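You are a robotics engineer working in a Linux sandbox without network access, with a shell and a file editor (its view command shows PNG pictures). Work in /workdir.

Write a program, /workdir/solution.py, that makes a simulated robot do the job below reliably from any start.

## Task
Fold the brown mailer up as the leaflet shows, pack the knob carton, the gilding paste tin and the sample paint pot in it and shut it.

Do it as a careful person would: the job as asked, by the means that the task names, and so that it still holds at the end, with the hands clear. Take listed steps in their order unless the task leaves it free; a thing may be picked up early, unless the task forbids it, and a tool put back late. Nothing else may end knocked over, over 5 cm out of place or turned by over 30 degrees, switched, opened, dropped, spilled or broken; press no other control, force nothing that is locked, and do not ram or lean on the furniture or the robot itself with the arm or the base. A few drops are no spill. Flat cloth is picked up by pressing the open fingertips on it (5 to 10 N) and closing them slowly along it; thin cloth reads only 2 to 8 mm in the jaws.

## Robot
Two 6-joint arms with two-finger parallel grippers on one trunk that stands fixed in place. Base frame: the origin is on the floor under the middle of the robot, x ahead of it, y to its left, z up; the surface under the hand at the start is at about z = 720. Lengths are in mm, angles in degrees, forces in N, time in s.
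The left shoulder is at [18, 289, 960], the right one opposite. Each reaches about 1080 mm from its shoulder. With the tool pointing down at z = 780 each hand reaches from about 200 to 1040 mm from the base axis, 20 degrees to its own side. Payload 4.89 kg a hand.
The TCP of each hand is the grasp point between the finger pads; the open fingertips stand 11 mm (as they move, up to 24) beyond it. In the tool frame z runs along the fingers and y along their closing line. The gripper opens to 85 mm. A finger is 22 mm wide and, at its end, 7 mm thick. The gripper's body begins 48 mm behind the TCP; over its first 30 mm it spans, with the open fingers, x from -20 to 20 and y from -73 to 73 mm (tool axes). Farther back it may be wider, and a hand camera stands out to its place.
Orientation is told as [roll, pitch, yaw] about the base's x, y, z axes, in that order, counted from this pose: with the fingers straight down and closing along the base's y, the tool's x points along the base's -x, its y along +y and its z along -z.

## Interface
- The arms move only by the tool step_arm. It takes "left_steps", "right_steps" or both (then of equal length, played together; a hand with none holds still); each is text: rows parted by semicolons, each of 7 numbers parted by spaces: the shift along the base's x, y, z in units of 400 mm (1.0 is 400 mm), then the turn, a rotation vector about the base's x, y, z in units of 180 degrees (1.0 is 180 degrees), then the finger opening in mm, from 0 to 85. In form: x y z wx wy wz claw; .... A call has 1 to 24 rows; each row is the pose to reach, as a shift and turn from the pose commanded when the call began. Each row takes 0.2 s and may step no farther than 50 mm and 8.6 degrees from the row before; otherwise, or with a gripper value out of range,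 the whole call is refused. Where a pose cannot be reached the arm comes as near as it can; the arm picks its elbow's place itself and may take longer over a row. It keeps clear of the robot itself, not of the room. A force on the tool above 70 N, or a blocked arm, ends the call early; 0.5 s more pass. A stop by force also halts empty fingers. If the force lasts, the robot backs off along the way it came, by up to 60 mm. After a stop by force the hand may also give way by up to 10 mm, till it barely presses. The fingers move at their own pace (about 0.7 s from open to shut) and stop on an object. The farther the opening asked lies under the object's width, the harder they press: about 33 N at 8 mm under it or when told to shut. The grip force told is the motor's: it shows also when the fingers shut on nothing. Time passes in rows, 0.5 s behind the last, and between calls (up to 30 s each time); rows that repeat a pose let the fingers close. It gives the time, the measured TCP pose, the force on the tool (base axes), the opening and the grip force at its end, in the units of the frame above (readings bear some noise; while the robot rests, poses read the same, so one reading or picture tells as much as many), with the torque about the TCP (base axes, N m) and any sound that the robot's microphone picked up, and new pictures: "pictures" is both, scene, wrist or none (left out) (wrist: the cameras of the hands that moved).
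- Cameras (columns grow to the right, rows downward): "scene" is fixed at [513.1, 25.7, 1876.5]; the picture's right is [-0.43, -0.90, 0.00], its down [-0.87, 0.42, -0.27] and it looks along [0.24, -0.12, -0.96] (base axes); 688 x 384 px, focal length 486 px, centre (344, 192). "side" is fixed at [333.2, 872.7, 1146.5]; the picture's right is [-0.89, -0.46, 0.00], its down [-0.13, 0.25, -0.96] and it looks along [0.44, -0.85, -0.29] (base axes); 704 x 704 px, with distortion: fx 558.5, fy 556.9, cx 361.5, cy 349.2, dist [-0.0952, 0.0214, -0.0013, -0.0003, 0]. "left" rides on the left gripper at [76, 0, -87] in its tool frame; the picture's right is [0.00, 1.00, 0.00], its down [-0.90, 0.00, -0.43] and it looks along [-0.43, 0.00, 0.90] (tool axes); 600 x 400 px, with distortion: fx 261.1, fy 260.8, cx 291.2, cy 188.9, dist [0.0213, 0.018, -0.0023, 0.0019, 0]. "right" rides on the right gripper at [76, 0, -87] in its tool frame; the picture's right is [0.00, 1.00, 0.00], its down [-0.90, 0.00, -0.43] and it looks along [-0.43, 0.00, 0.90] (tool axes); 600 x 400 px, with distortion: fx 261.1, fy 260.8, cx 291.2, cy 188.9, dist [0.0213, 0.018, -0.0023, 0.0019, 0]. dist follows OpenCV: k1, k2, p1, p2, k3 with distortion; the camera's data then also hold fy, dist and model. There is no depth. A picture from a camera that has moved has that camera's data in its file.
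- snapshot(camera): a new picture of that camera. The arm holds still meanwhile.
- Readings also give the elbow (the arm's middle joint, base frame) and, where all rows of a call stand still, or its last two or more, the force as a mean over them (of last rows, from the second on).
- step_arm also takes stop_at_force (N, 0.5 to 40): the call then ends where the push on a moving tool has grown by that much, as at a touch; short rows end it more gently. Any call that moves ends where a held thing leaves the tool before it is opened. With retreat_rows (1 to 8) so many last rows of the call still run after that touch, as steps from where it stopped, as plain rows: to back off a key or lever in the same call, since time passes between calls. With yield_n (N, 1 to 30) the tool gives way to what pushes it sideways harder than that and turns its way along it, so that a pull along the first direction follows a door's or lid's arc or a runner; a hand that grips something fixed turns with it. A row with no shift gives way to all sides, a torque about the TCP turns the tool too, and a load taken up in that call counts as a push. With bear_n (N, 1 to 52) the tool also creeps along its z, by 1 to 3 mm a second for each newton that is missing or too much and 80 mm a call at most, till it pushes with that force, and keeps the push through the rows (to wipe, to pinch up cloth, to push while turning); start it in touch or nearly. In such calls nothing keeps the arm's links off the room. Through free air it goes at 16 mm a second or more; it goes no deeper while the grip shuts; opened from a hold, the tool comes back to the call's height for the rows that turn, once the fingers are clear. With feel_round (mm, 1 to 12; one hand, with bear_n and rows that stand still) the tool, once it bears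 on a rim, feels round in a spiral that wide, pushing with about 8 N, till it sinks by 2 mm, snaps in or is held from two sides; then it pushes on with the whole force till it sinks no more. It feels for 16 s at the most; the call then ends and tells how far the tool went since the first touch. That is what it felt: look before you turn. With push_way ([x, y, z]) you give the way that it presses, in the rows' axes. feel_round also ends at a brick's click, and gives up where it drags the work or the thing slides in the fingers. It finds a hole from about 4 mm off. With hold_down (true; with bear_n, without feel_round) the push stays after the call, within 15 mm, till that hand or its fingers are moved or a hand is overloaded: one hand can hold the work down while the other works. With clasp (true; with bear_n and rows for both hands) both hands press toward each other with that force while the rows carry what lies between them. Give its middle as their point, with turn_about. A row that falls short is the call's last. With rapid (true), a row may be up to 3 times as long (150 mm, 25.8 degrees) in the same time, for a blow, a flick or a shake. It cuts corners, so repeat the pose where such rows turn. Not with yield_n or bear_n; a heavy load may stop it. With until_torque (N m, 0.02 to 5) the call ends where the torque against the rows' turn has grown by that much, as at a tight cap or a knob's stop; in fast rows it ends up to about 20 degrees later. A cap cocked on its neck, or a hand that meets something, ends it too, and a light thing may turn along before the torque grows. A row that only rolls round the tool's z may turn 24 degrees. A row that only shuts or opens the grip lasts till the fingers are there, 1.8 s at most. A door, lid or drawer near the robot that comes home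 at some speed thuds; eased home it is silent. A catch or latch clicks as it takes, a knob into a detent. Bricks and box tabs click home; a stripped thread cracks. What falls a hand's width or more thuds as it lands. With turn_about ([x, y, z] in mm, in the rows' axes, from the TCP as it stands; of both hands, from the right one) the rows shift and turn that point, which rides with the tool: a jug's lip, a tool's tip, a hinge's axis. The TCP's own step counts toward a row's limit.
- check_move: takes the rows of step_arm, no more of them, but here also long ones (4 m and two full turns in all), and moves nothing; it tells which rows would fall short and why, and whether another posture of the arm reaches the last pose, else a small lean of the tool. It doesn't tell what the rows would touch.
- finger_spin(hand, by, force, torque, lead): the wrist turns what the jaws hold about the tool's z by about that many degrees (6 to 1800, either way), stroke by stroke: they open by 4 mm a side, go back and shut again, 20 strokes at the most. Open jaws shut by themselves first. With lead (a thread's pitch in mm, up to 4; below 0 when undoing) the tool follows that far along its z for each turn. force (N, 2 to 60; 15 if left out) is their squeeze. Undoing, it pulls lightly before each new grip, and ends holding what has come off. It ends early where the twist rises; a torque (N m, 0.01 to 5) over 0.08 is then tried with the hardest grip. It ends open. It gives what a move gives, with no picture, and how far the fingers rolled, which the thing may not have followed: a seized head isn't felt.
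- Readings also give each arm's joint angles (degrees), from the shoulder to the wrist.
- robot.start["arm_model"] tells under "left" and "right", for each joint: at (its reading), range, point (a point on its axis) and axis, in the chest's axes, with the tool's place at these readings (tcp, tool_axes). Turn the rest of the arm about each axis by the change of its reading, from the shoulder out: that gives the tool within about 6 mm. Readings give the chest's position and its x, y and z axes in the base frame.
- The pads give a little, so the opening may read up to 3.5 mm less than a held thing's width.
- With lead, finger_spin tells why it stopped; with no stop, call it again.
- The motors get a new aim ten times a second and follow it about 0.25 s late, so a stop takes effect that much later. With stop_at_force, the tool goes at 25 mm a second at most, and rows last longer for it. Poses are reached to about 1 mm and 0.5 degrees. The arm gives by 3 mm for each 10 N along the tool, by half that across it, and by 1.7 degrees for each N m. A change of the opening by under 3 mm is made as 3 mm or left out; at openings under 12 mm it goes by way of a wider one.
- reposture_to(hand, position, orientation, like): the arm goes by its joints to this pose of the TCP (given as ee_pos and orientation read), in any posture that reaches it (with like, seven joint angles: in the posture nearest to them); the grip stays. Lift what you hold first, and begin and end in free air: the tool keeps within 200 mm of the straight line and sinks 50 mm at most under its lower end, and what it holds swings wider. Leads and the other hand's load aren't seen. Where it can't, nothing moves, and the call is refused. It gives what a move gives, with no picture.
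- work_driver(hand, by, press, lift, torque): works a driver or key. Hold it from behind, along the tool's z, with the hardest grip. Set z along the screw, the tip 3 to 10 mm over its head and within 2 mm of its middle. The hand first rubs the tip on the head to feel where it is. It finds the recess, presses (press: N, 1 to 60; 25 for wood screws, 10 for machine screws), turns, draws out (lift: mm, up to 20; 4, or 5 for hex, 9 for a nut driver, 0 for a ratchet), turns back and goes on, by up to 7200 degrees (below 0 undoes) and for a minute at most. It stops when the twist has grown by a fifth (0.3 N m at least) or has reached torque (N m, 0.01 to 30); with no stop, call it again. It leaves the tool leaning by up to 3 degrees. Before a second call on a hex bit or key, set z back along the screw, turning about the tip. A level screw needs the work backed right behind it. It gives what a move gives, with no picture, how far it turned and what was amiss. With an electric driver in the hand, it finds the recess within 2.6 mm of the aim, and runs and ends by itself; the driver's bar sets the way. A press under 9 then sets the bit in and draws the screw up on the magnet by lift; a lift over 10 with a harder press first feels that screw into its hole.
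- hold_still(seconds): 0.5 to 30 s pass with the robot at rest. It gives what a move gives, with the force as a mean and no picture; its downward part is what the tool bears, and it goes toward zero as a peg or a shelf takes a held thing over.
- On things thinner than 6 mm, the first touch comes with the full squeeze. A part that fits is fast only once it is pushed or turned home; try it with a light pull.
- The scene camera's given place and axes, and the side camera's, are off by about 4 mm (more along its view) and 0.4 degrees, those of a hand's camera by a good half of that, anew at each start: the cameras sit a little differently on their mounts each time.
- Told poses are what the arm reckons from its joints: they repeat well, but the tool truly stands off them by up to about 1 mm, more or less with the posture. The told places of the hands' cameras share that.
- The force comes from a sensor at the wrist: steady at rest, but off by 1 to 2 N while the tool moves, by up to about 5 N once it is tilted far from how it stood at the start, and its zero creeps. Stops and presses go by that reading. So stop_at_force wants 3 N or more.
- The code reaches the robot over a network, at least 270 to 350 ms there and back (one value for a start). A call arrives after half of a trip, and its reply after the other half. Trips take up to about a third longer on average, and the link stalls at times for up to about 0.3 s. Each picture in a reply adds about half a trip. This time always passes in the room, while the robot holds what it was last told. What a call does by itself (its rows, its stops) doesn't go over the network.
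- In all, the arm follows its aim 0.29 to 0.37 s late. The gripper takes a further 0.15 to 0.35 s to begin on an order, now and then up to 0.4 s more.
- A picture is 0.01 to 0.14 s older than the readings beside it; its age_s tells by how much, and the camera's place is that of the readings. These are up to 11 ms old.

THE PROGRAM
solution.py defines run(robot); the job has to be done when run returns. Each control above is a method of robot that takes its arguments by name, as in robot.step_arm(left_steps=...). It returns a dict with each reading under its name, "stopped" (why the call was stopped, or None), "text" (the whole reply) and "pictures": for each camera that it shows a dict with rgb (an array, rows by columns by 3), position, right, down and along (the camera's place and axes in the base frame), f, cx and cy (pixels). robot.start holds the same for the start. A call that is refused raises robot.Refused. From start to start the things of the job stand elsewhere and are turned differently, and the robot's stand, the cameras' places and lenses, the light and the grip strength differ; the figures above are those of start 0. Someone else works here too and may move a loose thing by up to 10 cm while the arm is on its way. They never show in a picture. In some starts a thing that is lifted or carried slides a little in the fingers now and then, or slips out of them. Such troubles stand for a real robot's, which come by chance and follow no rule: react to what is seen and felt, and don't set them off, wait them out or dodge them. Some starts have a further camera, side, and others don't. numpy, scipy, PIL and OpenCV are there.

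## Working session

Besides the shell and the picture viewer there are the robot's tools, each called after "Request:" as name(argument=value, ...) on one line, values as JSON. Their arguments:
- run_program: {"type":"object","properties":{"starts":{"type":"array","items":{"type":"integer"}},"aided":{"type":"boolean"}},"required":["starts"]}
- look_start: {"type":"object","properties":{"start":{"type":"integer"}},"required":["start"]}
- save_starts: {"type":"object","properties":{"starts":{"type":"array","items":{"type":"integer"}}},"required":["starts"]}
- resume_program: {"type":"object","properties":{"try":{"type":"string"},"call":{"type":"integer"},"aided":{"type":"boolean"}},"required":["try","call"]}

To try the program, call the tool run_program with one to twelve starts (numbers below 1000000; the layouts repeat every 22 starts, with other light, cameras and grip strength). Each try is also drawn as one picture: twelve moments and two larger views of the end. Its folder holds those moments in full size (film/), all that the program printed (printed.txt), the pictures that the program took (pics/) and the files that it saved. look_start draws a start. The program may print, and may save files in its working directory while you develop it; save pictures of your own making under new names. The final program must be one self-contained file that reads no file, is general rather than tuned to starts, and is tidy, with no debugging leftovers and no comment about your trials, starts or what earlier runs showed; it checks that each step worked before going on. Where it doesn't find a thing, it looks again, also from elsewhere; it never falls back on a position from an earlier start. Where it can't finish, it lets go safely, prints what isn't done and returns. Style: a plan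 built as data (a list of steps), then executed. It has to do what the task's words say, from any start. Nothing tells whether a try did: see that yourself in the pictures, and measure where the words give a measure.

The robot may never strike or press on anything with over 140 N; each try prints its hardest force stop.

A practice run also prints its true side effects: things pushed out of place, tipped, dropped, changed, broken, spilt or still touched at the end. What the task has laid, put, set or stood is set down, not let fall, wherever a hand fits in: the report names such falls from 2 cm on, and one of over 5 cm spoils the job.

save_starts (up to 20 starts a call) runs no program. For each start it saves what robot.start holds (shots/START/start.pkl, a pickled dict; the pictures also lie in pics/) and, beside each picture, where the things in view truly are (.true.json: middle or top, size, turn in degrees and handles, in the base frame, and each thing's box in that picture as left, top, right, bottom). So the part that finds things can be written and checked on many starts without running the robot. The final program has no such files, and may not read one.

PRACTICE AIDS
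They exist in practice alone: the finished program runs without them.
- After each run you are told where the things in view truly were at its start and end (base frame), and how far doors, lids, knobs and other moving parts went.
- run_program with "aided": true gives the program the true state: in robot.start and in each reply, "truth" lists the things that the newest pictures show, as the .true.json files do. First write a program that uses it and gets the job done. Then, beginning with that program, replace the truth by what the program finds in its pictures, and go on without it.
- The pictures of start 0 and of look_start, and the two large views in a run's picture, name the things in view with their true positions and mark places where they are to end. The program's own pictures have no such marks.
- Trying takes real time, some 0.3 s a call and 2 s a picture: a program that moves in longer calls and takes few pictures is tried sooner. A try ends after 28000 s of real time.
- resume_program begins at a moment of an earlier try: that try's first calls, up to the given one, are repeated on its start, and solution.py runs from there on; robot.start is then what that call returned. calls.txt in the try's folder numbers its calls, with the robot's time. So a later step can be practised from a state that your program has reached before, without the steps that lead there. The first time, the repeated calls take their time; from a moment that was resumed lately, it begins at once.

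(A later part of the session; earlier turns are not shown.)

Request:
run_program(starts=[12,16,1], aided=true)

```text
start 12: the program ran to its end; ended at 236 s after 96 calls; force stops 0; side effects: none; picture: runs/056_start12/film.png
truly, at the start (base frame, mm): brown mailer middle [672.0, -137.0, 722.0], turned -103.0 degrees; knob carton middle [791.0, -446.0, 743.0], turned 95.0 degrees; brown mailer inside top [675.0, -138.0, 723.0], turned -103.0 degrees; gilding paste tin middle [706.0, -453.0, 739.0], turned 95.0 degrees; sample paint pot middle [621.0, -461.0, 745.0], turned 95.0 degrees; brown mailer left front ear middle [616.0, -5.0, 722.0], turned to -0.0 degrees (shut 90.0, open 0.0); brown mailer front wall middle [589.0, -117.0, 722.0], turned to 0.0 degrees (shut 90.0, open 0.0); brown mailer left outer wall middle [700.0, -17.0, 722.0], turned to -0.0 degrees (shut 90.0, open 0.0); brown mailer left wall top middle [707.0, 14.0, 722.0], turned to -0.0 degrees (shut 90.0, open 0.0); brown mailer left inner wall middle [715.0, 45.0, 722.0], turned to -0.0 degrees (shut 90.0, open 0.0); brown mailer right front ear middle [563.0, -229.0, 722.0], turned to -0.0 degrees (shut 90.0, open 0.0); brown mailer left back ear middle [780.0, -44.0, 722.0], turned to -0.0 degrees (shut 90.0, open 0.0); brown mailer back wall middle [755.0, -156.0, 722.0], turned to 0.3 degrees (shut 90.0, open 0.0); brown mailer right outer wall middle [643.0, -256.0, 722.0], turned to -0.0 degrees (shut 90.0, open 0.0); order board middle [706.0, -453.0, 724.0], turned 95.0 degrees; brown mailer right wall top middle [636.0, -287.0, 722.0], turned to -0.0 degrees (shut 90.0, open 0.0)
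truly, at the end (base frame, mm): brown mailer middle [540.0, 9.0, 721.0], turned -90.0 degrees; knob carton middle [791.0, -446.0, 743.0], turned 95.0 degrees; brown mailer inside top [544.0, 9.0, 723.0], turned -90.0 degrees; gilding paste tin middle [706.0, -453.0, 739.0], turned 95.0 degrees; sample paint pot middle [621.0, -461.0, 745.0], turned 95.0 degrees; brown mailer right inner wall middle [539.0, -178.0, 723.0], turned to 0.0 degrees (shut 90.0, open 0.0); brown mailer left inner wall middle [541.0, 195.0, 723.0], turned to 0.0 degrees (shut 90.0, open 0.0); brown mailer right wall top middle [539.0, -146.0, 722.0], turned to -0.0 degrees (shut 90.0, open 0.0); brown mailer left wall top middle [541.0, 164.0, 722.0], turned to -0.0 degrees (shut 90.0, open 0.0); brown mailer left front ear middle [475.0, 124.0, 748.0], turned to 0.1 degrees (shut 90.0, open 0.0); brown mailer right front ear middle [474.0, -106.0, 748.0], turned to 0.1 degrees (shut 90.0, open 0.0); brown mailer left outer wall middle [540.0, 131.0, 722.0], turned to 0.7 degrees (shut 90.0, open 0.0); brown mailer right outer wall middle [539.0, -114.0, 722.0], turned to 0.8 degrees (shut 90.0, open 0.0); brown mailer right back ear middle [621.0, -106.0, 733.0], turned to 0.1 degrees (shut 90.0, open 0.0); brown mailer left back ear middle [622.0, 123.0, 733.0], turned to 0.1 degrees (shut 90.0, open 0.0); brown mailer right lid wing middle [699.0, -95.0, 770.0], turned to 0.0 degrees (shut 90.0, open 0.0)
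truly, parts that move: brown mailer left front ear turns from 90 (shut) to 0 (open) degrees: -0 at the start, -0 to 0.1 on the way, 0.1 at the end; brown mailer front wall turns from 90 (shut) to 0 (open) degrees: 0 at the start, 0 to 133.3 on the way, 71 at the end; brown mailer left outer wall turns from 90 (shut) to 0 (open) degrees: -0 at the start, -0 to 1.4 on the way, 0.7 at the end; brown mailer left wall top turns from 90 (shut) to 0 (open) degrees: -0 at the start, -0 to -0 on the way, -0 at the end; brown mailer left inner wall turns from 90 (shut) to 0 (open) degrees: -0 at the start, -0 to -0 on the way, 0 at the end; brown mailer right front ear turns from 90 (shut) to 0 (open) degrees: -0 at the start, -0 to 0.1 on the way, 0.1 at the end; brown mailer left back ear turns from 90 (shut) to 0 (open) degrees: -0 at the start, -0 to 0.1 on the way, 0.1 at the end; brown mailer back wall turns from 90 (shut) to 0 (open) degrees: 0.3 at the start, 0 to 39.1 on the way, 25.2 at the end
lay the blank square
fold the front wall up
start the back wall's crease
The mailer is folded, packed and shut.
sim 236 real 1605 calls 96

start 16: the program ran to its end; ended at 181 s after 73 calls; force stops 0; side effects: none; picture: runs/056_start16/film.png
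truly, at the start (base frame, mm): brown mailer middle [752.0, -119.0, 722.0], turned -140.0 degrees; knob carton middle [691.0, -425.0, 743.0], turned -100.0 degrees; brown mailer inside top [755.0, -122.0, 723.0], turned -140.0 degrees; gilding paste tin middle [775.0, -439.0, 739.0], turned -100.0 degrees; sample paint pot middle [859.0, -453.0, 745.0], turned -100.0 degrees; brown mailer right front ear middle [610.0, -127.0, 722.0], turned to -0.0 degrees (shut 90.0, open 0.0); brown mailer right inner wall middle [608.0, -237.0, 722.0], turned to 0.0 degrees (shut 90.0, open 0.0); brown mailer front wall middle [698.0, -53.0, 722.0], turned to -0.0 degrees (shut 90.0, open 0.0); brown mailer right wall top middle [633.0, -217.0, 722.0], turned to 0.0 degrees (shut 90.0, open 0.0); brown mailer right outer wall middle [658.0, -197.0, 722.0], turned to -0.1 degrees (shut 90.0, open 0.0); brown mailer left front ear middle [787.0, 19.0, 722.0], turned to -0.0 degrees (shut 90.0, open 0.0); brown mailer right back ear middle [717.0, -257.0, 722.0], turned to -0.0 degrees (shut 90.0, open 0.0); order board middle [775.0, -439.0, 724.0], turned -100.0 degrees; brown mailer left outer wall middle [847.0, -41.0, 722.0], turned to -0.1 degrees (shut 90.0, open 0.0); brown mailer right lid wing middle [781.0, -316.0, 722.0], turned to -0.0 degrees (shut 90.0, open 0.0)
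truly, at the end (base frame, mm): brown mailer middle [532.0, -6.0, 721.0], turned -89.0 degrees; knob carton middle [691.0, -425.0, 743.0], turned -100.0 degrees; brown mailer inside top [536.0, -6.0, 723.0], turned -89.0 degrees; gilding paste tin middle [775.0, -439.0, 739.0], turned -100.0 degrees; sample paint pot middle [859.0, -453.0, 745.0], turned -100.0 degrees; brown mailer right inner wall middle [534.0, -192.0, 723.0], turned to 0.0 degrees (shut 90.0, open 0.0); brown mailer left inner wall middle [530.0, 181.0, 723.0], turned to 0.0 degrees (shut 90.0, open 0.0); brown mailer right wall top middle [534.0, -161.0, 722.0], turned to -0.0 degrees (shut 90.0, open 0.0); brown mailer left wall top middle [530.0, 149.0, 722.0], turned to -0.0 degrees (shut 90.0, open 0.0); brown mailer left front ear middle [465.0, 108.0, 747.0], turned to 0.0 degrees (shut 90.0, open 0.0); brown mailer right front ear middle [467.0, -121.0, 747.0], turned to 0.1 degrees (shut 90.0, open 0.0); brown mailer right outer wall middle [533.0, -128.0, 722.0], turned to 0.8 degrees (shut 90.0, open 0.0); brown mailer left outer wall middle [531.0, 117.0, 722.0], turned to 0.8 degrees (shut 90.0, open 0.0); brown mailer right back ear middle [615.0, -120.0, 733.0], turned to 0.1 degrees (shut 90.0, open 0.0); brown mailer left back ear middle [612.0, 110.0, 733.0], turned to 0.1 degrees (shut 90.0, open 0.0); brown mailer right lid wing middle [692.0, -107.0, 771.0], turned to 0.0 degrees (shut 90.0, open 0.0)
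truly, parts that move: brown mailer right front ear turns from 90 (shut) to 0 (open) degrees: -0 at the start, -0 to 0.1 on the way, 0.1 at the end; brown mailer right inner wall turns from 90 (shut) to 0 (open) degrees: 0 at the start, 0 to 0 on the way, 0 at the end; brown mailer front wall turns from 90 (shut) to 0 (open) degrees: -0 at the start, -0.1 to 131.1 on the way, 69.8 at the end; brown mailer right wall top turns from 90 (shut) to 0 (open) degrees: 0 at the start, 0 to 0 on the way, -0 at the end; brown mailer right outer wall turns from 90 (shut) to 0 (open) degrees: -0.1 at the start, -0.1 to 0.8 on the way, 0.8 at the end; brown mailer left front ear turns from 90 (shut) to 0 (open) degrees: -0 at the start, -0 to 0.2 on the way, 0 at the end; brown mailer right back ear turns from 90 (shut) to 0 (open) degrees: -0 at the start, -0 to 0.1 on the way, 0.1 at the end; brown mailer left outer wall turns from 90 (shut) to 0 (open) degrees: -0.1 at the start, -0.1 to 1.2 on the way, 0.8 at the end
lay the blank square
fold the front wall up
start the back wall's crease
The mailer is folded, packed and shut.
sim 181 real 1144 calls 73

start 1: the program ran to its end; ended at 177 s after 70 calls; force stops 0; side effects: none; picture: runs/056_start1/film.png
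truly, at the start (base frame, mm): brown mailer middle [780.0, -71.0, 722.0], turned -138.0 degrees; knob carton middle [723.0, -374.0, 743.0], turned -173.0 degrees; brown mailer inside top [783.0, -74.0, 723.0], turned -138.0 degrees; gilding paste tin middle [732.0, -458.0, 739.0], turned -173.0 degrees; sample paint pot middle [742.0, -543.0, 745.0], turned -173.0 degrees; brown mailer front wall middle [723.0, -8.0, 722.0], turned to 0.1 degrees (shut 90.0, open 0.0); brown mailer right front ear middle [639.0, -85.0, 722.0], turned to -0.0 degrees (shut 90.0, open 0.0); brown mailer left front ear middle [809.0, 69.0, 722.0], turned to 0.0 degrees (shut 90.0, open 0.0); brown mailer right outer wall middle [690.0, -153.0, 722.0], turned to 0.0 degrees (shut 90.0, open 0.0); brown mailer right wall top middle [666.0, -175.0, 722.0], turned to 0.0 degrees (shut 90.0, open 0.0); order board middle [732.0, -458.0, 724.0], turned -173.0 degrees; brown mailer left outer wall middle [871.0, 11.0, 721.0], turned to -0.0 degrees (shut 90.0, open 0.0); brown mailer right inner wall middle [642.0, -196.0, 722.0], turned to -0.0 degrees (shut 90.0, open 0.0); brown mailer left wall top middle [895.0, 33.0, 721.0], turned to 0.0 degrees (shut 90.0, open 0.0); brown mailer back wall middle [838.0, -134.0, 722.0], turned to 0.3 degrees (shut 90.0, open 0.0); brown mailer right back ear middle [752.0, -210.0, 722.0], turned to -0.0 degrees (shut 90.0, open 0.0)
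truly, at the end (base frame, mm): brown mailer middle [548.0, 5.0, 721.0], turned -92.0 degrees; knob carton middle [723.0, -374.0, 743.0], turned -173.0 degrees; brown mailer inside top [552.0, 5.0, 723.0], turned -92.0 degrees; gilding paste tin middle [732.0, -458.0, 739.0], turned -173.0 degrees; sample paint pot middle [742.0, -543.0, 745.0], turned -173.0 degrees; brown mailer right inner wall middle [543.0, -181.0, 722.0], turned to 0.0 degrees (shut 90.0, open 0.0); brown mailer left inner wall middle [554.0, 192.0, 723.0], turned to 0.0 degrees (shut 90.0, open 0.0); brown mailer left wall top middle [553.0, 160.0, 722.0], turned to 0.0 degrees (shut 90.0, open 0.0); brown mailer right wall top middle [544.0, -150.0, 722.0], turned to 0.0 degrees (shut 90.0, open 0.0); brown mailer left front ear middle [487.0, 122.0, 748.0], turned to 1.1 degrees (shut 90.0, open 0.0); brown mailer right front ear middle [480.0, -108.0, 748.0], turned to 0.1 degrees (shut 90.0, open 0.0); brown mailer left outer wall middle [552.0, 128.0, 722.0], turned to 0.8 degrees (shut 90.0, open 0.0); brown mailer right outer wall middle [545.0, -117.0, 722.0], turned to 0.4 degrees (shut 90.0, open 0.0); brown mailer right back ear middle [626.0, -112.0, 733.0], turned to 0.0 degrees (shut 90.0, open 0.0); brown mailer left back ear middle [633.0, 117.0, 733.0], turned to 0.2 degrees (shut 90.0, open 0.0); brown mailer right lid wing middle [705.0, -103.0, 770.0], turned to 0.0 degrees (shut 90.0, open 0.0)
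truly, parts that move: brown mailer front wall turns from 90 (shut) to 0 (open) degrees: 0.1 at the start, 0 to 132.7 on the way, 71.1 at the end; brown mailer right front ear turns from 90 (shut) to 0 (open) degrees: -0 at the start, -0 to 0.1 on the way, 0.1 at the end; brown mailer left front ear turns from 90 (shut) to 0 (open) degrees: 0 at the start, 0 to 1.1 on the way, 1.1 at the end; brown mailer right outer wall turns from 90 (shut) to 0 (open) degrees: 0 at the start, 0 to 0.4 on the way, 0.4 at the end; brown mailer right wall top turns from 90 (shut) to 0 (open) degrees: 0 at the start, 0 to 0 on the way, 0 at the end; brown mailer left outer wall turns from 90 (shut) to 0 (open) degrees: -0 at the start, -0 to 2 on the way, 0.8 at the end; brown mailer right inner wall turns from 90 (shut) to 0 (open) degrees: -0 at the start, -0 to -0 on the way, 0 at the end; brown mailer left wall top turns from 90 (shut) to 0 (open) degrees: 0 at the start, 0 to 0 on the way, 0 at the end
lay the blank square
fold the front wall up
start the back wall's crease
The mailer is folded, packed and shut.
sim 177 real 1077 calls 70
```

```bash
cd /workdir && cut -c1-215 runs/055_start5/log.txt | sed 's/lfe=[0-9]* //;s/lbe=[0-9]* //;s/rfe=[0-9]* //;s/rbe=[0-9]* //' | head -75
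```

```text
STEP roll the left wall in after call 129
## roll the left wall in
130 t326/783 r [94.4 -0.  80.9] F[-0. -1. -0.] w85.1/0  | [-0.  -0.3] -0.3 fw=63 bw=58 liw=21 row=48 riw=23
131 t337/808 r [94.1 -0.1 70.1] F[ 2. -1.  7.] w19.2/0  | [-0.  -0.3] -0.3 fw=87 bw=88 liw=21 row=46 riw=23
132 t340/816 r [93.7  0.8 61.6] F[ 2. -1. 22.] w18.9/1  | [-0.  -0.3] -0.3 fw=92 bw=92 l=-2 liw=21 riw=23
133 t344/828 l [-244.9   -5.3   28.3] F[-2. -0. -1.] w0.0/29  | [-0.  -0.3] -0.3 fw=92 bw=92 l=-2 liw=21 riw=23
134 t348/840 l [-118.2   -4.4   67.4] F[-6. -0. -1.] w0.0/26  | [-0.1 -0.3] -0.3 low=88 liw=20 lw=-5 rbe=84
135 t354/860 l [-73.4  -6.2  90.2] F[-2.  0.  3.] w0.0/26  | [2.6 0.6] -0.3 low=90 lwt=60 liw=30 lw=-2 row=8
136 t356/867 l [-83.3  -5.7  90.4] F[-1.  0.  0.] w50.3/0  | [2.6 0.6] -0.3 low=90 lwt=52 liw=34 lw=-3 row=9
137 t358/872 r [94.1 -0.3 69.6] F[ 2. -0.  4.] w16.3/0  | [2.6 0.6] -0.3 low=90 lwt=52 liw=34 row=13
138 t364/890 l [-90.9  -6.6  46.4] F[ 0. -1. -0.] w9.2/36 row 24 (right): the held thing left the tool | [-0.5  0.4] -0.6 low=90 lwt=70 liw=110 row=13 riw=23
139 t365/894 l [-90.4  -6.1  46.3] F[-3. -2.  7.] w9.2/36  | [-0.1  1.4] -0.6 low=90 lwt=70 liw=110 row=13 riw=23
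140 t366/900 r [93.6 -0.4 67.6] F[ 1. -1.  9.] w16.6/0  | [0.3 1.7] -0.3 low=90 lwt=71 liw=109 row=13 riw=23
141 t369/909 l [-88.   -5.8  45.4] F[-2. -2.  7.] w15.5/32  heard: click, click | [0.3 1.7] -0.3 low=90 lwt=80 liw=100 row=13 riw=23
142 t372/916 l [-87.6  -6.3  46.5] F[ 0.  0. -1.] w40.3/0  left hand out of reach, approached as far as the arm can: row 1 (row 1: the arm can't take | [0.6 1.4] 0.0 low=90 lwt=79 liw=100 rbe=82
143 t374/921 l [-90.   -4.9  93.2] F[-1.  0. -0.] w0.0/26  | [0.6 1.4] 0.0 low=90 lwt=79 liw=100 row=13
144 t376/927 l [-89.   -5.1  85.8] F[-1. -5. 29.] w0.0/27  | [0.6 1.4] 0.0 low=90 lwt=93 liw=87 row=13
145 t378/931 l [-89.3 -15.  121.6] F[-0.  0. -1.] w0.0/26  | [0.6 1.4] 0.0 low=90 lwt=92 liw=87 row=13 riw=23
146 t380/936 r [93.9  0.1 77.8] F[ 1. -1. -1.] w16.3/0  | [0.2 1. ] -0.3 low=90 lwt=92 liw=87 row=13 riw=23
147 t382/939 r [ 94.2 -12.4 146.4] F[ 1. -1. -1.] w16.3/0  | [0.2 1.5] 0.2 low=90 lwt=92 liw=87 rbe=81
148 t386/946 l [-260.8  -39.6  170.5] F[ 0. -0. -0.] w0.0/26 r [259.3 -40.1 169.8] F[ 0.  0. -0.] w0.0/27  | [0.2 1. ] -0.3 low=90 lwt=92 liw=87 row=13 riw=23
149 t389/950 r [ -1.  -20.1 249.8] F[ 0. -1. -0.] w0.0/26  | [0.1 1. ] -0.3 fw=89 bw=90 low=90 lwt=92 liw=87
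150 snapshot right
151 t392/955 r [260.7 -40.1 170.3] F[ 0. -1.  0.] w0.0/26  | [-0.7  0.2] -0.4 low=90 lwt=92 liw=87 row=13 riw=23
   LOOK look c151 [548.5   1.6] -88.1 share 0.81 fw=100 bw=89 low=89 lwt=88 liw=90 row=18 rwt=6 riw=8
   TRUE err [ 0.8 -0.2] 0.37 fw=89 bw=90 low=90 lwt=92 liw=87
STEP roll the right wall in after call 151
## roll the right wall in
152 t394/959 l [-89.5  -6.6  46.5] F[-0.  1. -1.] w35.9/0  | [-0.8  0.2] -0.4 fw=89 bw=90 low=90 lwt=92 liw=87 riw=23
153 t396/963 l [-89.4  -6.7  46.4] F[-0. -0. -0.] w9.6/36  | [0.7 0.8] 0.1 fw=89 bw=90 low=90 lwt=92 liw=88 riw=23
154 t398/969 l [-89.3  -6.7  46.2] F[-2. -5. 25.] w9.6/35  | [0.7 0.8] 0.1 fw=89 bw=90 low=90 lwt=92 liw=88 riw=23
155 t403/983 r [245.5  -5.7  28.6] F[ 1. -3. -1.] w0.0/26  | [0.7 0.7] -0.1 fw=89 bw=90 low=90 lwt=92 liw=88 row=14 riw=23
156 t406/996 r [124.5  -0.7  76.8] F[23. -2. 21.] w0.0/26  | [-4.3  2. ] 0.2 low=90 lwt=92 liw=88 row=91 rwt=93 riw=-140
157 t412/1017 r [72.7 -5.4 88.5] F[ 3. -1.  0.] w0.0/26  | [-1.6  2.6] 0.5 low=90 lwt=92 liw=88 row=90 rwt=85 riw=-3
158 t414/1025 r [82.8 -5.  90.1] F[ 2. -2. -0.] w50.0/0  | [-1.6  2.6] 0.5 low=90 lwt=92 liw=88 row=90 rwt=78 riw=3
159 t421/1045 r [90.8 -5.6 46.4] F[ 3. -0.  3.] w9.2/36  | [0.7 2.2] 0.2 low=90 lwt=92 liw=88 row=90 rwt=69 riw=111
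160 t422/1049 r [90.8 -5.6 46.4] F[ 3. -1.  3.] w9.2/36  | [0.7 2.2] 0.2 low=90 lwt=92 liw=88 row=90 rwt=69 riw=111
161 t425/1058 r [89.2 -5.3 44.8] F[ 4. -3.  7.] w15.5/34  heard: click, click | [0.7 2.2] 0.2 low=90 lwt=93 liw=88 row=90 rwt=80 riw=101
162 t428/1067 r [89.4 -5.6 47.2] F[ 1. -1. -1.] w39.6/0  right hand out of reach, approached as far as the arm can: row 1 (row 1: the arm can't tak | [0.7 1.5] -0.1 low=90 lwt=93 liw=88 r
163 t430/1073 r [89.9 -4.3 93.4] F[ 1. -2. -0.] w0.0/29  | [0.7 1.5] -0.1 low=90 lwt=93 liw=88 row=90 rwt=78 riw=101
164 t432/1079 r [89.  -4.5 84.5] F[ 0. -6. 27.] w0.0/29  | [0.7 1.5] -0.1 low=90 lwt=93 liw=88 row=90 rwt=94 riw=86
165 t434/1083 r [ 90.3 -15.4 121.6] F[ 0. -1. -1.] w0.0/29  | [0.7 1.5] -0.1 low=90 lwt=93 liw=88 row=90 rwt=93 riw=86
166 t436/1087 l [-90.   -7.   31.9] F[ 0.  0. -0.] w36.3/0  | [0.7 1.6] -0.1 fw=89 low=90 lwt=92 liw=88 row=90 rwt=93 riw=86
167 t438/1089 l [-89.1 -24.6  98.9] F[ 0.  0. -1.] w36.3/0  | [0.7 1.5] -0.1 low=90 lwt=92 liw=88 row=90 rwt=93 riw=86
168 t440/1093 l [-260.7  -40.7  169.9] F[ 0. -0. -0.] w0.0/26 r [259.2 -38.7 170. ] F[ 0.  0. -1.] w0.0/29  | [0.7 1.5] -0.1 low=90 lwt=92 liw=88 row=90 rwt=93 riw=86
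169 t443/1096 r [  0.2 -20.3 250.1] F[-0. -0. -1.] w0.0/29  | [0.8 1.7] 0.0 fw=89 low=90 lwt=92 liw=88 rwt=93
170 snapshot right
171 t446/1102 r [260.6 -40.1 170.2] F[-0. -0. -0.] w0.0/29  | [-1.6  0.2] -0.6 low=90 lwt=92 liw=88 row=90 rwt=93 riw=86
   LOOK look c171 [549.9  -0.6] -87.5 share 0.90 fw=100 bw=88 low=89 lwt=87 liw=90 row=91 rwt=88 riw=90
   TRUE err [ 1.5 -0.4] 0.49 fw=89 low=90 lwt=92 liw=88 rwt=93
STEP pack the knob carton after call 171
## pack the knob carton
172 t449/1106 r [461.  190.  360.1] F[ 0. -1. -0.] w0.0/29  | [-0.9 10.3] 2.0 fw=89 bw=89 low=90 lwt=92 liw=88
173 snapshot right
   TOP ['knob carton'] floor 9.0 r 260 1.14 [ 680. -464.  729.] az 172 err [0. 1.] true z 743 yaw -98
   TOP ['gilding paste tin'] floor 9.0 r 260 1.23 [ 766. -478.  729.] az 0 err [ 2. -1.] true z 739 yaw -98
   TOP ['sample paint pot'] floor 9.0 r 260 0.91 [ 844. -488.  729.] az 0 err [-4.  1.] true z 745 yaw -98
174 t452/1112 r [463.4 184.6 178.7] F[-0. -1.  0.] w0.0/29  | [-0.9 10.3] 2.0 fw=89 bw=89 low=90 lwt=92 liw=88
175 snapshot right
   TOP ['knob carton'] floor 9.0 r 110 1.14 [ 680. -464.  729.] az 172 err [0. 1.] true z 743 yaw -98
   TOP ['knob carton'] floor 9.0 r 10 1.16 [ 679. -465.  729.] az 172 err [-1.  0.] true z 743 yaw -98
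176 t454/1116 r [468.5 104.3  81.8] F[ 1. -1. -1.] w54.4/0  | [-1.6  0.5] -0.4 fw=89 bw=89 low=90 lwt=92 liw=88
177 t457/1120 r [468.6 106.1  42.8] F[ 1. -1. -0.] w54.4/0  | [-1.6  0.5] -0.4 fw=89 bw=89 low=90 lwt=92 liw=88
178 t459/1122 r [468.6 105.9  42.7] F[ 1. -1. -1.] w33.7/10  | [-1.6  0.5] -0.4 fw=89 bw=89 low=90 lwt=92 liw=88
179 t464/1133 r [115.4 -23.8 107.1] F[ 1. -1. -1.] w33.7/10  | [-1.7  0.4] -0.6 fw=89 bw=89 row=90 rwt=93 riw=86
180 t467/1138 r [-33.3 -11.6 106.9] F[ 1. -1. -1.] w33.7/9  | [-1.6  0.5] -0.4 fw=89 bw=89 low=90 lwt=92 liw=88 rwt=93
181 t470/1144 r [-33.3 -11.3  50.9] F[ 1. -1. -1.] w33.7/10  | [-1.6  0.5] -0.4 fw=89 bw=89 low=90 lwt=92 liw=88 rwt=93 riw=86
182 t472/1150 r [-33.4 -11.3  36.7] F[ 2. -1.  0.] w33.7/9 row 7 (right): F changed by as much as was a | [-1.6  0.5] -0.4 fw=89 bw=89 low=90 lwt=92 liw=88 rwt=93 riw=86
183 t474/1153 r [-33.4 -11.3  36.7] F[ 1. -1. -0.] w40.0/0  | [-1.6  0.5] -0.4 fw=89 bw=89 low=90 lwt=92 liw=88 rwt=93 riw=86
184 t478/1157 r [165.3 -29.2 105.9] F[ 1. -1. -1.] w40.0/0  | [-1.7  0.4] -0.6 fw=89 bw=89 lwt=92 row=90 rwt=93 riw=86
185 t481/1161 l [-259.6  -40.3  170. ] F[ 0. -0. -1.] w0.0/26 r [260.2 -40.2 170.3] F[ 0. -0. -0.] w0.0/28  | [-1.6  0.2] -0.6 low=90 lwt=92 liw=88 row=90 rwt=93 riw=86
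186 t483/1164 r [ -0.1 -20.4 249.9] F[-0. -0. -1.] w0.0/28  | [-1.5  0.4] -0.5 fw=89 low=90 lwt=92 liw=88 rwt=93
187 snapshot right
188 t486/1168 r [260.3 -40.3 170.2] F[ 0. -0. -0.] w0.0/28  | [-0.3  1.5] -0.3 low=90 lwt=92 liw=88 row=90 rwt=93 riw=86
   LOOK look c188 [548.5   0.7] -87.9 share 0.94 fw=100 bw=88 low=90 lwt=85 liw=90 row=90 rwt=86 riw=90
```

View /workdir/runs/055_start5/film.png

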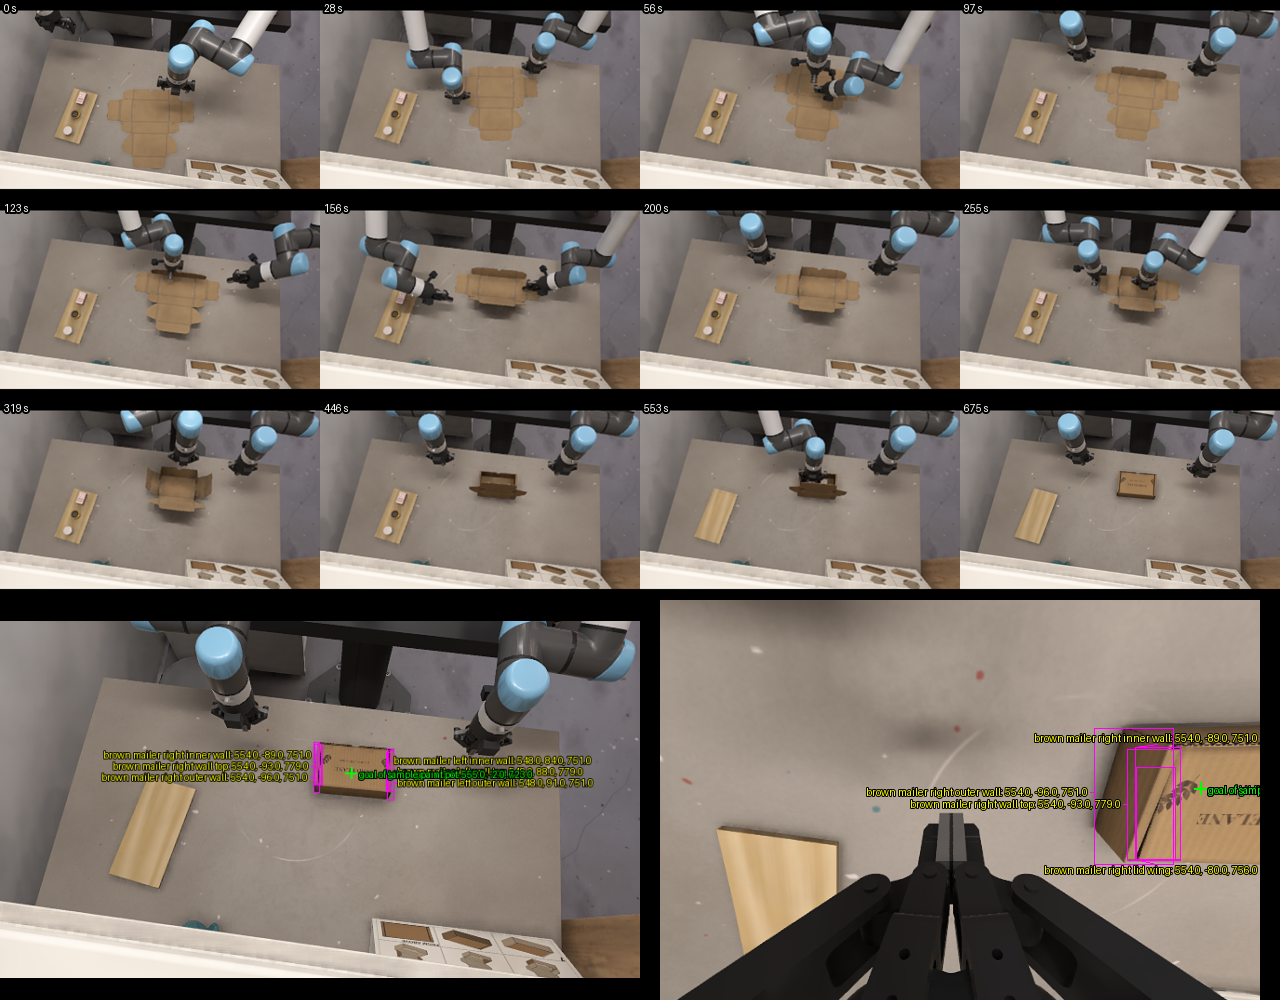

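```bash
cd /workdir && cut -c1-235 runs/055_start5/log.txt | sed -E 's/(lfe|lbe|rfe|rbe|low|lwt|liw|row|rwt|riw)=[0-9]* ?//g' | sed -n '76,200p' | grep -v "r 260" | cut -c1-190; grep -n "^142 \|^162 " runs/055_start5/calls.txt | cut -c1-400
```

```text
   TRUE err [ 0.2 -1.7] 0.14 fw=89 
   TOP ['knob carton'] floor 3.0 r 80 1.23 [540.  33. 723.] az 2 err [-1. -0.] true z 737 yaw -88
STEP pack the gilding paste tin after call 188
## pack the gilding paste tin
189 t489/1173 r [460.2 190.5 359.7] F[-0.  0. -1.] w0.0/29  | [-0.9 10.3] 2.0 fw=89 bw=89 
190 snapshot right
191 t492/1177 r [475.9 271.4 179.2] F[-0. -0.  0.] w0.0/28  | [-0.9 10.3] 2.0 fw=89 bw=89 
192 snapshot right
   TOP ['gilding paste tin'] floor 9.0 r 110 1.21 [ 766. -478.  729.] az 0 err [ 2. -1.] true z 739 yaw -98
   TOP ['gilding paste tin'] floor 9.0 r 10 1.20 [ 764. -477.  729.] az 0 err [0. 0.] true z 739 yaw -98
193 t494/1181 r [484.1 189.7  75.5] F[ 2. -1. -2.] w63.3/0  | [-0.2  1.8] -0.1 fw=89 bw=89 
194 t497/1184 r [484.3 189.8  35.8] F[ 3. -2. -1.] w63.3/0  | [-0.2  1.8] -0.1 fw=89 bw=89 
195 t499/1187 r [484.3 189.7  35.9] F[ 3. -1. -1.] w42.9/21  | [-0.2  1.8] -0.1 fw=89 bw=89 
196 t504/1198 r [165.4 -32.8  99.2] F[ 2. -1. -2.] w42.9/21  | [-0.3  1.8] -0.3 fw=89 bw=89 
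197 t507/1203 r [26.2 16.4 98.9] F[ 3. -1. -2.] w42.9/21  | [-0.3  1.8] -0.3 fw=89 bw=89 
198 t510/1209 r [26.3 17.1 43.5] F[ 2. -2. -2.] w42.9/21  | [-0.3  1.8] -0.3 fw=89 bw=89 
199 t512/1214 r [26.3 17.1 30. ] F[ 2. -1. -2.] w42.9/20 row 7 (right): F changed by as much as was a | [-0.3  1.7] -0.2 fw=89 bw=89 
200 t514/1217 r [26.3 17.1 30. ] F[ 2. -1. -2.] w49.2/0  | [-0.3  1.7] -0.2 fw=89 bw=89 
201 t518/1221 r [165.2 -33.8  99.6] F[ 2. -1. -2.] w49.2/0  | [-0.3  1.8] -0.3 fw=89 bw=89 
202 t521/1226 l [-259.9  -40.2  169.9] F[ 0. -0. -0.] w0.0/27 r [260.  -40.6 169.9] F[ 0.  0. -1.] w0.0/29  | [-0.3  1.5] -0.3 
203 t523/1229 r [ -0.1 -20.  250. ] F[ 0.  0. -0.] w0.0/29  | [-0.2  1.7] -0.1 fw=89 
204 snapshot right
205 t526/1235 r [260.6 -40.7 170. ] F[-0.  1. -0.] w0.0/29  | [-1.4  0.4] -0.6 
   LOOK look c205 [549.7  -0.4] -87.5 share 0.86 fw=100 bw=88 
   TRUE err [ 1.3 -0.6] 0.51 fw=89 
   TOP ['gilding paste tin'] floor 3.0 r 80 1.20 [575. -24. 723.] az 0 err [ 1. -0.] true z 733 yaw -88
STEP pack the sample paint pot after call 205
## pack the sample paint pot
206 t529/1239 r [459.8 190.4 360. ] F[ 0. -1. -1.] w0.0/29  | [-0.9 10.3] 2.0 fw=89 bw=89 
207 snapshot right
208 t532/1244 r [487.7 349.8 178.9] F[ 0.  0. -1.] w0.0/29  | [-0.9 10.2] 2.0 fw=89 
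209 snapshot right
   TOP ['sample paint pot'] floor 9.0 r 110 1.21 [ 848. -490.  729.] az 0 err [ 0. -1.] true z 745 yaw -98
   TOP ['sample paint pot'] floor 9.0 r 10 1.20 [ 848. -489.  729.] az 0 err [0. 0.] true z 745 yaw -98
210 t534/1248 r [500.7 274.3  85.6] F[ 1. -0. -1.] w60.3/0  | [-1.3  0.6] -0.5 fw=89 
211 t536/1251 r [500.8 275.1  46. ] F[ 1. -0. -1.] w59.9/0  | [-1.3  0.6] -0.5 fw=89 
212 t538/1254 r [500.8 275.1  46.1] F[ 0. -0. -1.] w39.6/17  | [-1.3  0.6] -0.5 fw=89 
213 t544/1265 r [163.9 -27.   92.2] F[ 1. -0. -2.] w39.6/17  | [-1.4  0.6] -0.7 fw=89 bw=89 
214 t547/1271 r [ 29.5 -23.9 109.4] F[ 2. -0. -2.] w39.6/18  | [-1.4  0.6] -0.7 fw=89 bw=89 
215 t550/1277 r [ 29.6 -23.9  54.1] F[ 1. -0. -1.] w39.6/17  | [-1.4  0.6] -0.7 fw=89 bw=89 
216 t552/1282 r [ 29.6 -23.8  40.4] F[ 1.  1. -0.] w39.6/17 row 7 (right): F changed by as much as was a | [-1.4  0.6] -0.7 fw=89 bw=89 
217 t554/1285 r [ 29.6 -23.8  40.4] F[ 1. -0. -0.] w45.9/0  | [-1.4  0.6] -0.7 fw=89 bw=89 
218 t557/1289 r [164.6 -27.4 110. ] F[ 1. -1. -1.] w45.9/0  | [-1.4  0.6] -0.7 fw=89 bw=89 
219 t560/1293 l [-260.1  -40.4  169.8] F[ 0. -1. -0.] w0.0/27 r [260.1 -40.1 169.9] F[ 0.  0. -1.] w0.0/28  | [-1.4  0.4] -0.6 
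220 t563/1297 r [ -0.2 -20.7 249.9] F[ 1.  0. -1.] w0.0/29  | [-1.3  0.6] -0.5 fw=89 
221 snapshot right
222 t566/1302 r [260.2 -40.2 170.5] F[ 0.  1. -0.] w0.0/29  | [-0.9  0.3] -0.5 
   LOOK look c222 [549.8   0.1] -87.6 share 0.97 fw=100 bw=88 
   TRUE err [ 0.8 -0.5] 0.38 fw=89 
   TOP ['sample paint pot'] floor 3.0 r 80 1.27 [528. -31. 723.] az 0 err [-1.  0.] true z 740 yaw -98
STEP fold the lid's wings and tuck after call 222
## fold the lid's wings and tuck
223 t568/1305 r [90.2 -5.8 46.9] F[ 2. -2. -1.] w35.9/0  | [-1.   0.5] -0.5 fw=89 bw=89 
224 t570/1309 r [90.5 -5.7 46.8] F[ 1. -2. -1.] w9.6/36  | [ 0.  -0.1] -0.3 fw=89 bw=89 
225 t572/1315 r [90.2 -5.7 46.6] F[ 4. -6. 24.] w9.6/36  | [ 0.  -0.1] -0.3 fw=89 bw=89 
226 t577/1331 l [-135.4  109.4  128.3] F[-4. -2. -1.] w45.1/0  | [0.  0.2] -0.4 fw=89 bw=89 
227 t583/1354 l [-68.1  55.4 129.9] F[-4. -2. -1.] w8.5/8  | [-0.1  0.5] -0.1 fw=89 lw=172 
228 t584/1361 l [-68.1  55.1 130. ] F[-4. -1. -1.] w8.5/36  | [-0.1  0.5] -0.1 fw=89 lw=172 
229 t586/1367 r [90.2 -6.3 33.9] F[ 2. -1. -2.] w36.3/0  | [0.1 0.9] 0.4 fw=89 lw=172 
230 t588/1373 r [ 89.7 -25.5 101.7] F[ 1. -1. -2.] w36.3/0  | [-0.   0.3] 0.6 lw=172 
231 t590/1379 r [230.3  -5.3 132.5] F[ 1. -1. -2.] w45.1/0  | [0.4 0.9] 0.4 bw=90 lw=172 
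232 t595/1397 r [135.1 110.9 128. ] F[-1. -6. -2.] w45.1/0  | [0.5 1.1] 0.8 bw=90 lw=172 
233 t600/1419 r [ 67.8  56.6 129.3] F[-0. -6. -2.] w8.9/7  | [1.2 1.1] 0.6 lw=172 rw=172
234 t606/1441 r [ 67.8  56.5 129.3] F[-1. -6. -2.] w8.9/8  | [1.2 1.1] 0.6 lw=172 rw=172
235 t609/1451 r [138.2  55.2 127.5] F[-2. -5. -2.] w50.0/0  | [1.1 1.5] 1.0 lw=172 rw=102
236 t612/1465 r [ -5.3  77.7 228.5] F[ 0. -0. -1.] w0.0/28  | [1.4 1.4] 1.4 fw=89 bw=90 lw=172 rw=102
237 t616/1477 r [ -5.2  23.2 186.8] F[-0.  2.  4.] w0.0/29  | [1.2 2. ] 0.7 bw=90 t=101 lw=172 rw=102
238 t619/1492 r [199.8  32.9 263. ] F[-0.  1. -1.] w0.0/29  | [1.4 2.4] 1.4 fw=89 bw=90 t=51 lw=172 rw=102
239 t622/1501 l [-138.1   54.3  127.8] F[-4. -2. -2.] w50.0/0  | [2.5 9.4] -1.1 fw=89 bw=90 t=51 lw=104 rw=102
240 t628/1509 l [-259.9  -40.2  170.3] F[ 0. -1. -1.] w0.0/28 r [259.9 -39.6 169.8] F[ 0.  0. -1.] w0.0/29  | [2.4 9.1] -1.1 lw=104 rw=102
241 t630/1512 r [ -0.6 -19.5 249.7] F[ 0. -0. -1.] w0.0/29  | [2.5 9.4] -1.1 fw=89 bw=90 t=51 lw=104 rw=102
242 snapshot right
243 t633/1517 r [260.2 -39.2 170.3] F[ 0.  0. -1.] w0.0/28  | [-0.3  1.1] -0.5 lw=104 rw=102
   LOOK look c243 [558.   -2.3] -88.3 share 0.94 fw=100 bw=88 t=45 lw=103 rw=101
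   TRUE err [ 0.2 -1.3] 0.49 fw=89 bw=90 t=51 lw=104 rw=102
STEP shut the lid after call 243
## shut the lid
244 t639/1525 l [-162.6  129.5  116.6] F[-2. -2. -1.] w0.0/28 r [ -5.   69.  265.6] F[ 0. -1. -0.] w44.8/0  | [-0.1  1.3] -0.4 bw=90 t=51 lw=104 rw=102
245 t641/1528 l [-14.8  89.   42.1] F[-2. -2. -1.] w0.0/28 r [ -5.3  69.  265.6] F[ 0. -0. -1.] w44.8/0  | [-0.1  1.3] -0.4 bw=90 t=51 lw=104 rw=102
246 t644/1535 l [-14.2  81.7  41. ] F[-2. -2. -0.] w0.0/28 r [ -5.2  44.5 190.7] F[ 0. -1.  4.] w35.9/1  | [-0.3  0.4] -0.8 bw=90 l=4 t=90 lw=104 rw=102
247 t650/1553 r [ -5.6 -40.  114.4] F[ 3. -5. -0.] w35.5/0  | [-0.2  1.4] -0.8 fw=89 bw=91 l=57 t=109 lw=103 rw=102
248 t652/1561 r [ -5.8 -41.2  97.6] F[ 3. -7.  0.] w36.3/3  | [-0.3  1.7] -0.7 fw=89 bw=91 l=66 t=115 lw=103 rw=102
249 t657/1576 r [ -5.3 -42.7  84.7] F[-1.  0.  1.] w0.0/26  | [-0.6 -7.3] 0.3 fw=89 bw=91 l=88 t=91 lw=103 rw=102
250 t658/1581 r [ -5.4 -42.4  79.6] F[ 2. -3. 16.] w0.0/26  | [-0.6 -7.3] 0.3 fw=89 bw=91 l=92 t=88 lw=103 rw=102
251 t660/1585 r [ -5.1 -42.7 120.7] F[ 1. -1. -2.] w0.0/27 row 4 (right): the held thing left the tool; | [-0.5 -7.2] 0.1 fw=89 bw=91 l=92 t=88 lw=103 
252 t661/1587 r [ -5.2 -42.6 143. ] F[-0. -1. -1.] w0.0/26  | [-0.5 -7.2] 0.1 fw=89 bw=91 l=92 t=88 lw=103 rw=102
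253 t663/1589 l [-14.4 121.4  96. ] F[-2. -2. -1.] w0.0/28  | [-0.6 -7.3] 0.3 fw=89 bw=91 l=92 t=88 lw=103 rw=102
254 t668/1597 l [-259.5   15.7  165.9] F[-1. -2. -0.] w0.0/28 r [260.3 -39.8 169.7] F[ 0. -0. -1.] w0.0/26  | [-0.2 -7. ] 0.1 lw=103 rw=102
255 t671/1600 l [-259.7  -39.9  169.2] F[-0. -1. -1.] w0.0/27 r [260.3 -39.8 169.7] F[ 0. -0. -1.] w0.0/27  | [-0.2 -7. ] 0.1 lw=103 rw=102
256 t673/1603 r [201.1  20.7 130.2] F[-1. -3. -0.] w0.0/26  | [-0.2 -7. ] 0.1 l=92 rw=102
257 snapshot right
258 t675/1607 r [258.4 -41.  169.8] F[ 0. -1. -1.] w0.0/26  | [-1.9  1.8] -0.7 lw=103 rw=102
   LOOK look c258 [549.3  -4.3] -87.5 share 0.98 fw=100 bw=90 l=88 t=86 lw=102 rw=101
   TRUE err [ 1.9 -1.8] 0.7 l=92 rw=102
## The mailer is folded, packed and shut.
142:142 372.0 s step_arm
162:162 427.9 s step_arm
```

```bash
cd /workdir && cut -c1-200 runs/056_start12/log.txt | head -62; grep -h "##\|LOOK\|TRUE" runs/056_start12/log.txt | tail -8
```

```text
STEP lay the blank square after call 0
## lay the blank square
1 t3/3 l [-299.8  -40.4  230.3] F[ 0. -0.  1.] w0.0/36  | [136.7 131.7] -13.4 
2 t6/7 r [148.7 144.1 330.3] F[ 0. -0. -0.] w0.0/25  | [136.8 131.8] -13.3 
3 snapshot right
   LOOK find c3 [ 670.6 -138.5] -103.4 share 0.73 
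   TRUE err [ 1.9 -0.8] -0.07 
   CLOTH [ 907.92828418 -318.97662574  721.5       ]
4 t10/24 r [323.8 358.9  77.6] F[0. 0. 1.] w0.0/24  | [136.7 132.1] -13.7 
5 t14/129 r [323.7 359.6  35.6] F[-0. -0.  3.] w0.0/24 row 17 (right): F changed by as much as was  | [136.7 132.1] -13.7 
6 t16/197 r [324.7 358.3  33.1] F[-3.  2. 14.] w0.0/24  | [136.7 132.1] -13.7 
7 t20/371 l [136.6 151.1  34.3] F[-0. -0.  0.] w0.0/36  | [136.8 131.8] -13.3 
8 t22/440 l [136.1 151.1  26.9] F[0. 1. 0.] w0.0/36 row 5 (left): F changed by as much as was as | [137.  131.8] -13.3 
9 t26/584 l [-67.5 -25.7  27. ] F[ 5.  5. 14.] w0.0/35  | [32.4 34.4] -21.9 
10 t28/645 l [-70.4 -28.5  91.1] F[ 0. -0.  0.] w0.0/35  | [49.8 53.1] -24.7 
11 t30/709 r [355.5 305.4 179.3] F[-1.  0.  0.] w0.0/24  | [49.8 53.2] -24.6 
12 t33/713 l [-299.4  -40.   229.4] F[0. 0. 0.] w0.0/35  | [49.9 53.3] -24.4 
13 t35/718 r [149.  144.3 329.8] F[ 0. -0. -0.] w0.0/24  | [49.9 53.2] -24.6 
14 snapshot right
15 snapshot scene
   LOOK find c15 [593.8 -47.9] -114.8 share 0.73 
   TRUE err [-2.1 -0.2] -0.27 
   CLOTH [ 848.74723285 -258.35707195  721.5       ]
16 t39/725 r [263.3 299.6  78.5] F[-0.  0.  1.] w0.0/25  | [49.9 53.1] -24.5 
17 t44/753 r [263.4 300.   28.6] F[0. 0. 2.] w0.0/24 row 19 (right): F changed by as much as was  | [49.9 53.1] -24.5 
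18 t46/788 r [263.8 299.3  28.2] F[-1.  3. 15.] w0.0/24  | [49.9 53.1] -24.5 
19 t49/846 l [51.9 73.4 33.5] F[-0. -0.  1.] w0.0/35  | [49.8 53.2] -24.6 
20 t51/879 l [50.7 73.8 26.9] F[ 0. -0.  1.] w0.0/35 row 5 (left): F changed by as much as was as | [49.8 53.2] -24.6 
21 t54/932 l [-38.8   7.4  26.7] F[ 6.  3. 14.] w0.0/35  | [28.3 41.1] -27.2 
22 t56/968 l [-42.3   5.   91. ] F[-0. -0.  0.] w0.0/36  | [41.4 54.9] -27.7 
23 t58/991 r [292.8 245.7 174.3] F[-0.  0.  0.] w0.0/24  | [41.4 54.8] -27.8 
24 t61/995 l [-299.   -40.2  229.2] F[1. 0. 0.] w0.0/36  | [41.4 55. ] -28.0 
25 t64/999 r [ 67.2  64.4 331.3] F[-0.  0. -1.] w0.0/24  | [41.4 54.8] -27.8 
26 snapshot right
   LOOK find c26 [593.4 -43.2] -117.9 share 0.71 
   TRUE err [ 2.2 -0.4] -0.06 
   CLOTH [ 848.42163206 -252.86348832  721.5       ]
27 t67/1005 r [257.8 300.9  77.5] F[ 0. -0.  0.] w0.0/25  | [41.4 55. ] -28.0 
28 t72/1040 r [258.  299.8  28.5] F[-0. -1.  2.] w0.0/25 row 20 (right): F changed by as much as was  | [41.4 55. ] -28.0 
29 t74/1076 r [258.  299.3  27.6] F[-0. -1. 16.] w0.0/24  | [41.4 55. ] -28.0 
30 t78/1141 l [47.2 72.2 35.1] F[-0. -0.  1.] w0.0/35  | [41.4 54.8] -27.8 
31 t79/1176 l [47.  72.2 27. ] F[0. 0. 1.] w0.0/36 row 5 (left): F changed by as much as was as | [41.4 54.8] -27.8 
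32 t82/1228 l [-39.8   7.8  26.7] F[ 5.  4. 13.] w0.0/35  | [23.9 46.8] -28.8 
33 t84/1264 l [-42.5   5.5  91. ] F[ 0. -0.  1.] w0.0/36  | [32.6 55.4] -29.1 
34 t87/1285 r [288.4 246.3 174.7] F[-0.  0.  0.] w0.0/24  | [32.6 55.4] -29.1 
35 t89/1289 l [-299.4  -39.3  229.2] F[0. 0. 0.] w0.0/36  | [32.7 55.3] -29.0 
36 t92/1294 r [ 64.   63.5 330.5] F[ 0.  0. -0.] w0.0/25  | [32.6 55.4] -29.1 
37 snapshot right
   LOOK find c37 [593.9 -34.5] -119.2 share 0.73 
   TRUE err [ 2.4 -0.4] -0.06 
   CLOTH [ 844.60266084 -249.0289185   721.5       ]
38 t96/1301 r [253.7 296.3  77.6] F[-1. -0.  1.] w0.0/25  | [32.7 55.3] -29.0 
39 t100/1343 r [253.6 296.2  28.4] F[-0. -0.  2.] w0.0/24 row 19 (right): F changed by as much as was  | [32.7 55.3] -29.0 
40 t102/1362 r [254.1 295.4  27.7] F[-3.  3. 14.] w0.0/24  | [32.7 55.3] -29.0 
41 t106/1390 l [39.9 72.  34.9] F[ 0. -0.  1.] w0.0/36  | [32.6 55.4] -29.1 
42 t108/1406 l [39.7 71.9 27. ] F[ 0. -0.  1.] w0.0/35 row 5 (left): F changed by as much as was as | [32.6 55.4] -29.1 
43 t110/1431 l [-36.7   6.8  26.5] F[ 4.  2. 12.] w0.0/35  | [-24.8   7. ] -29.5 
44 t112/1449 l [-38.3   4.7  90.5] F[ 1. -0.  1.] w0.0/35  | [-25.    6.4] -29.8 
45 t115/1459 r [283.9 242.3 174. ] F[-1.  0.  0.] w0.0/25  | [-25.    6.4] -29.8 
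46 t117/1461 l [-299.9  -39.8  229.7] F[ 0. -1.  1.] w0.0/35  | [-25.    6.1] -30.0 
47 t120/1463 r [ 56.5  62.2 331. ] F[-0.  1. -0.] w0.0/24  | [-25.    6.4] -29.8 
48 snapshot right
   TRUE err [-0.2  0.3] -0.16 
## fold the front wall up
   LOOK look c82 [539.1   8.5] -90.2 share 0.86 fw=71
   TRUE err [-0.5 -0.1] -0.19 fw=71
## start the back wall's crease
   LOOK look c96 [540.1   9.1] -90.4 share 0.86 fw=71 bw=25
   TRUE err [-0.1  0.5] -0.21 fw=71 bw=25
## The mailer is folded, packed and shut.
```

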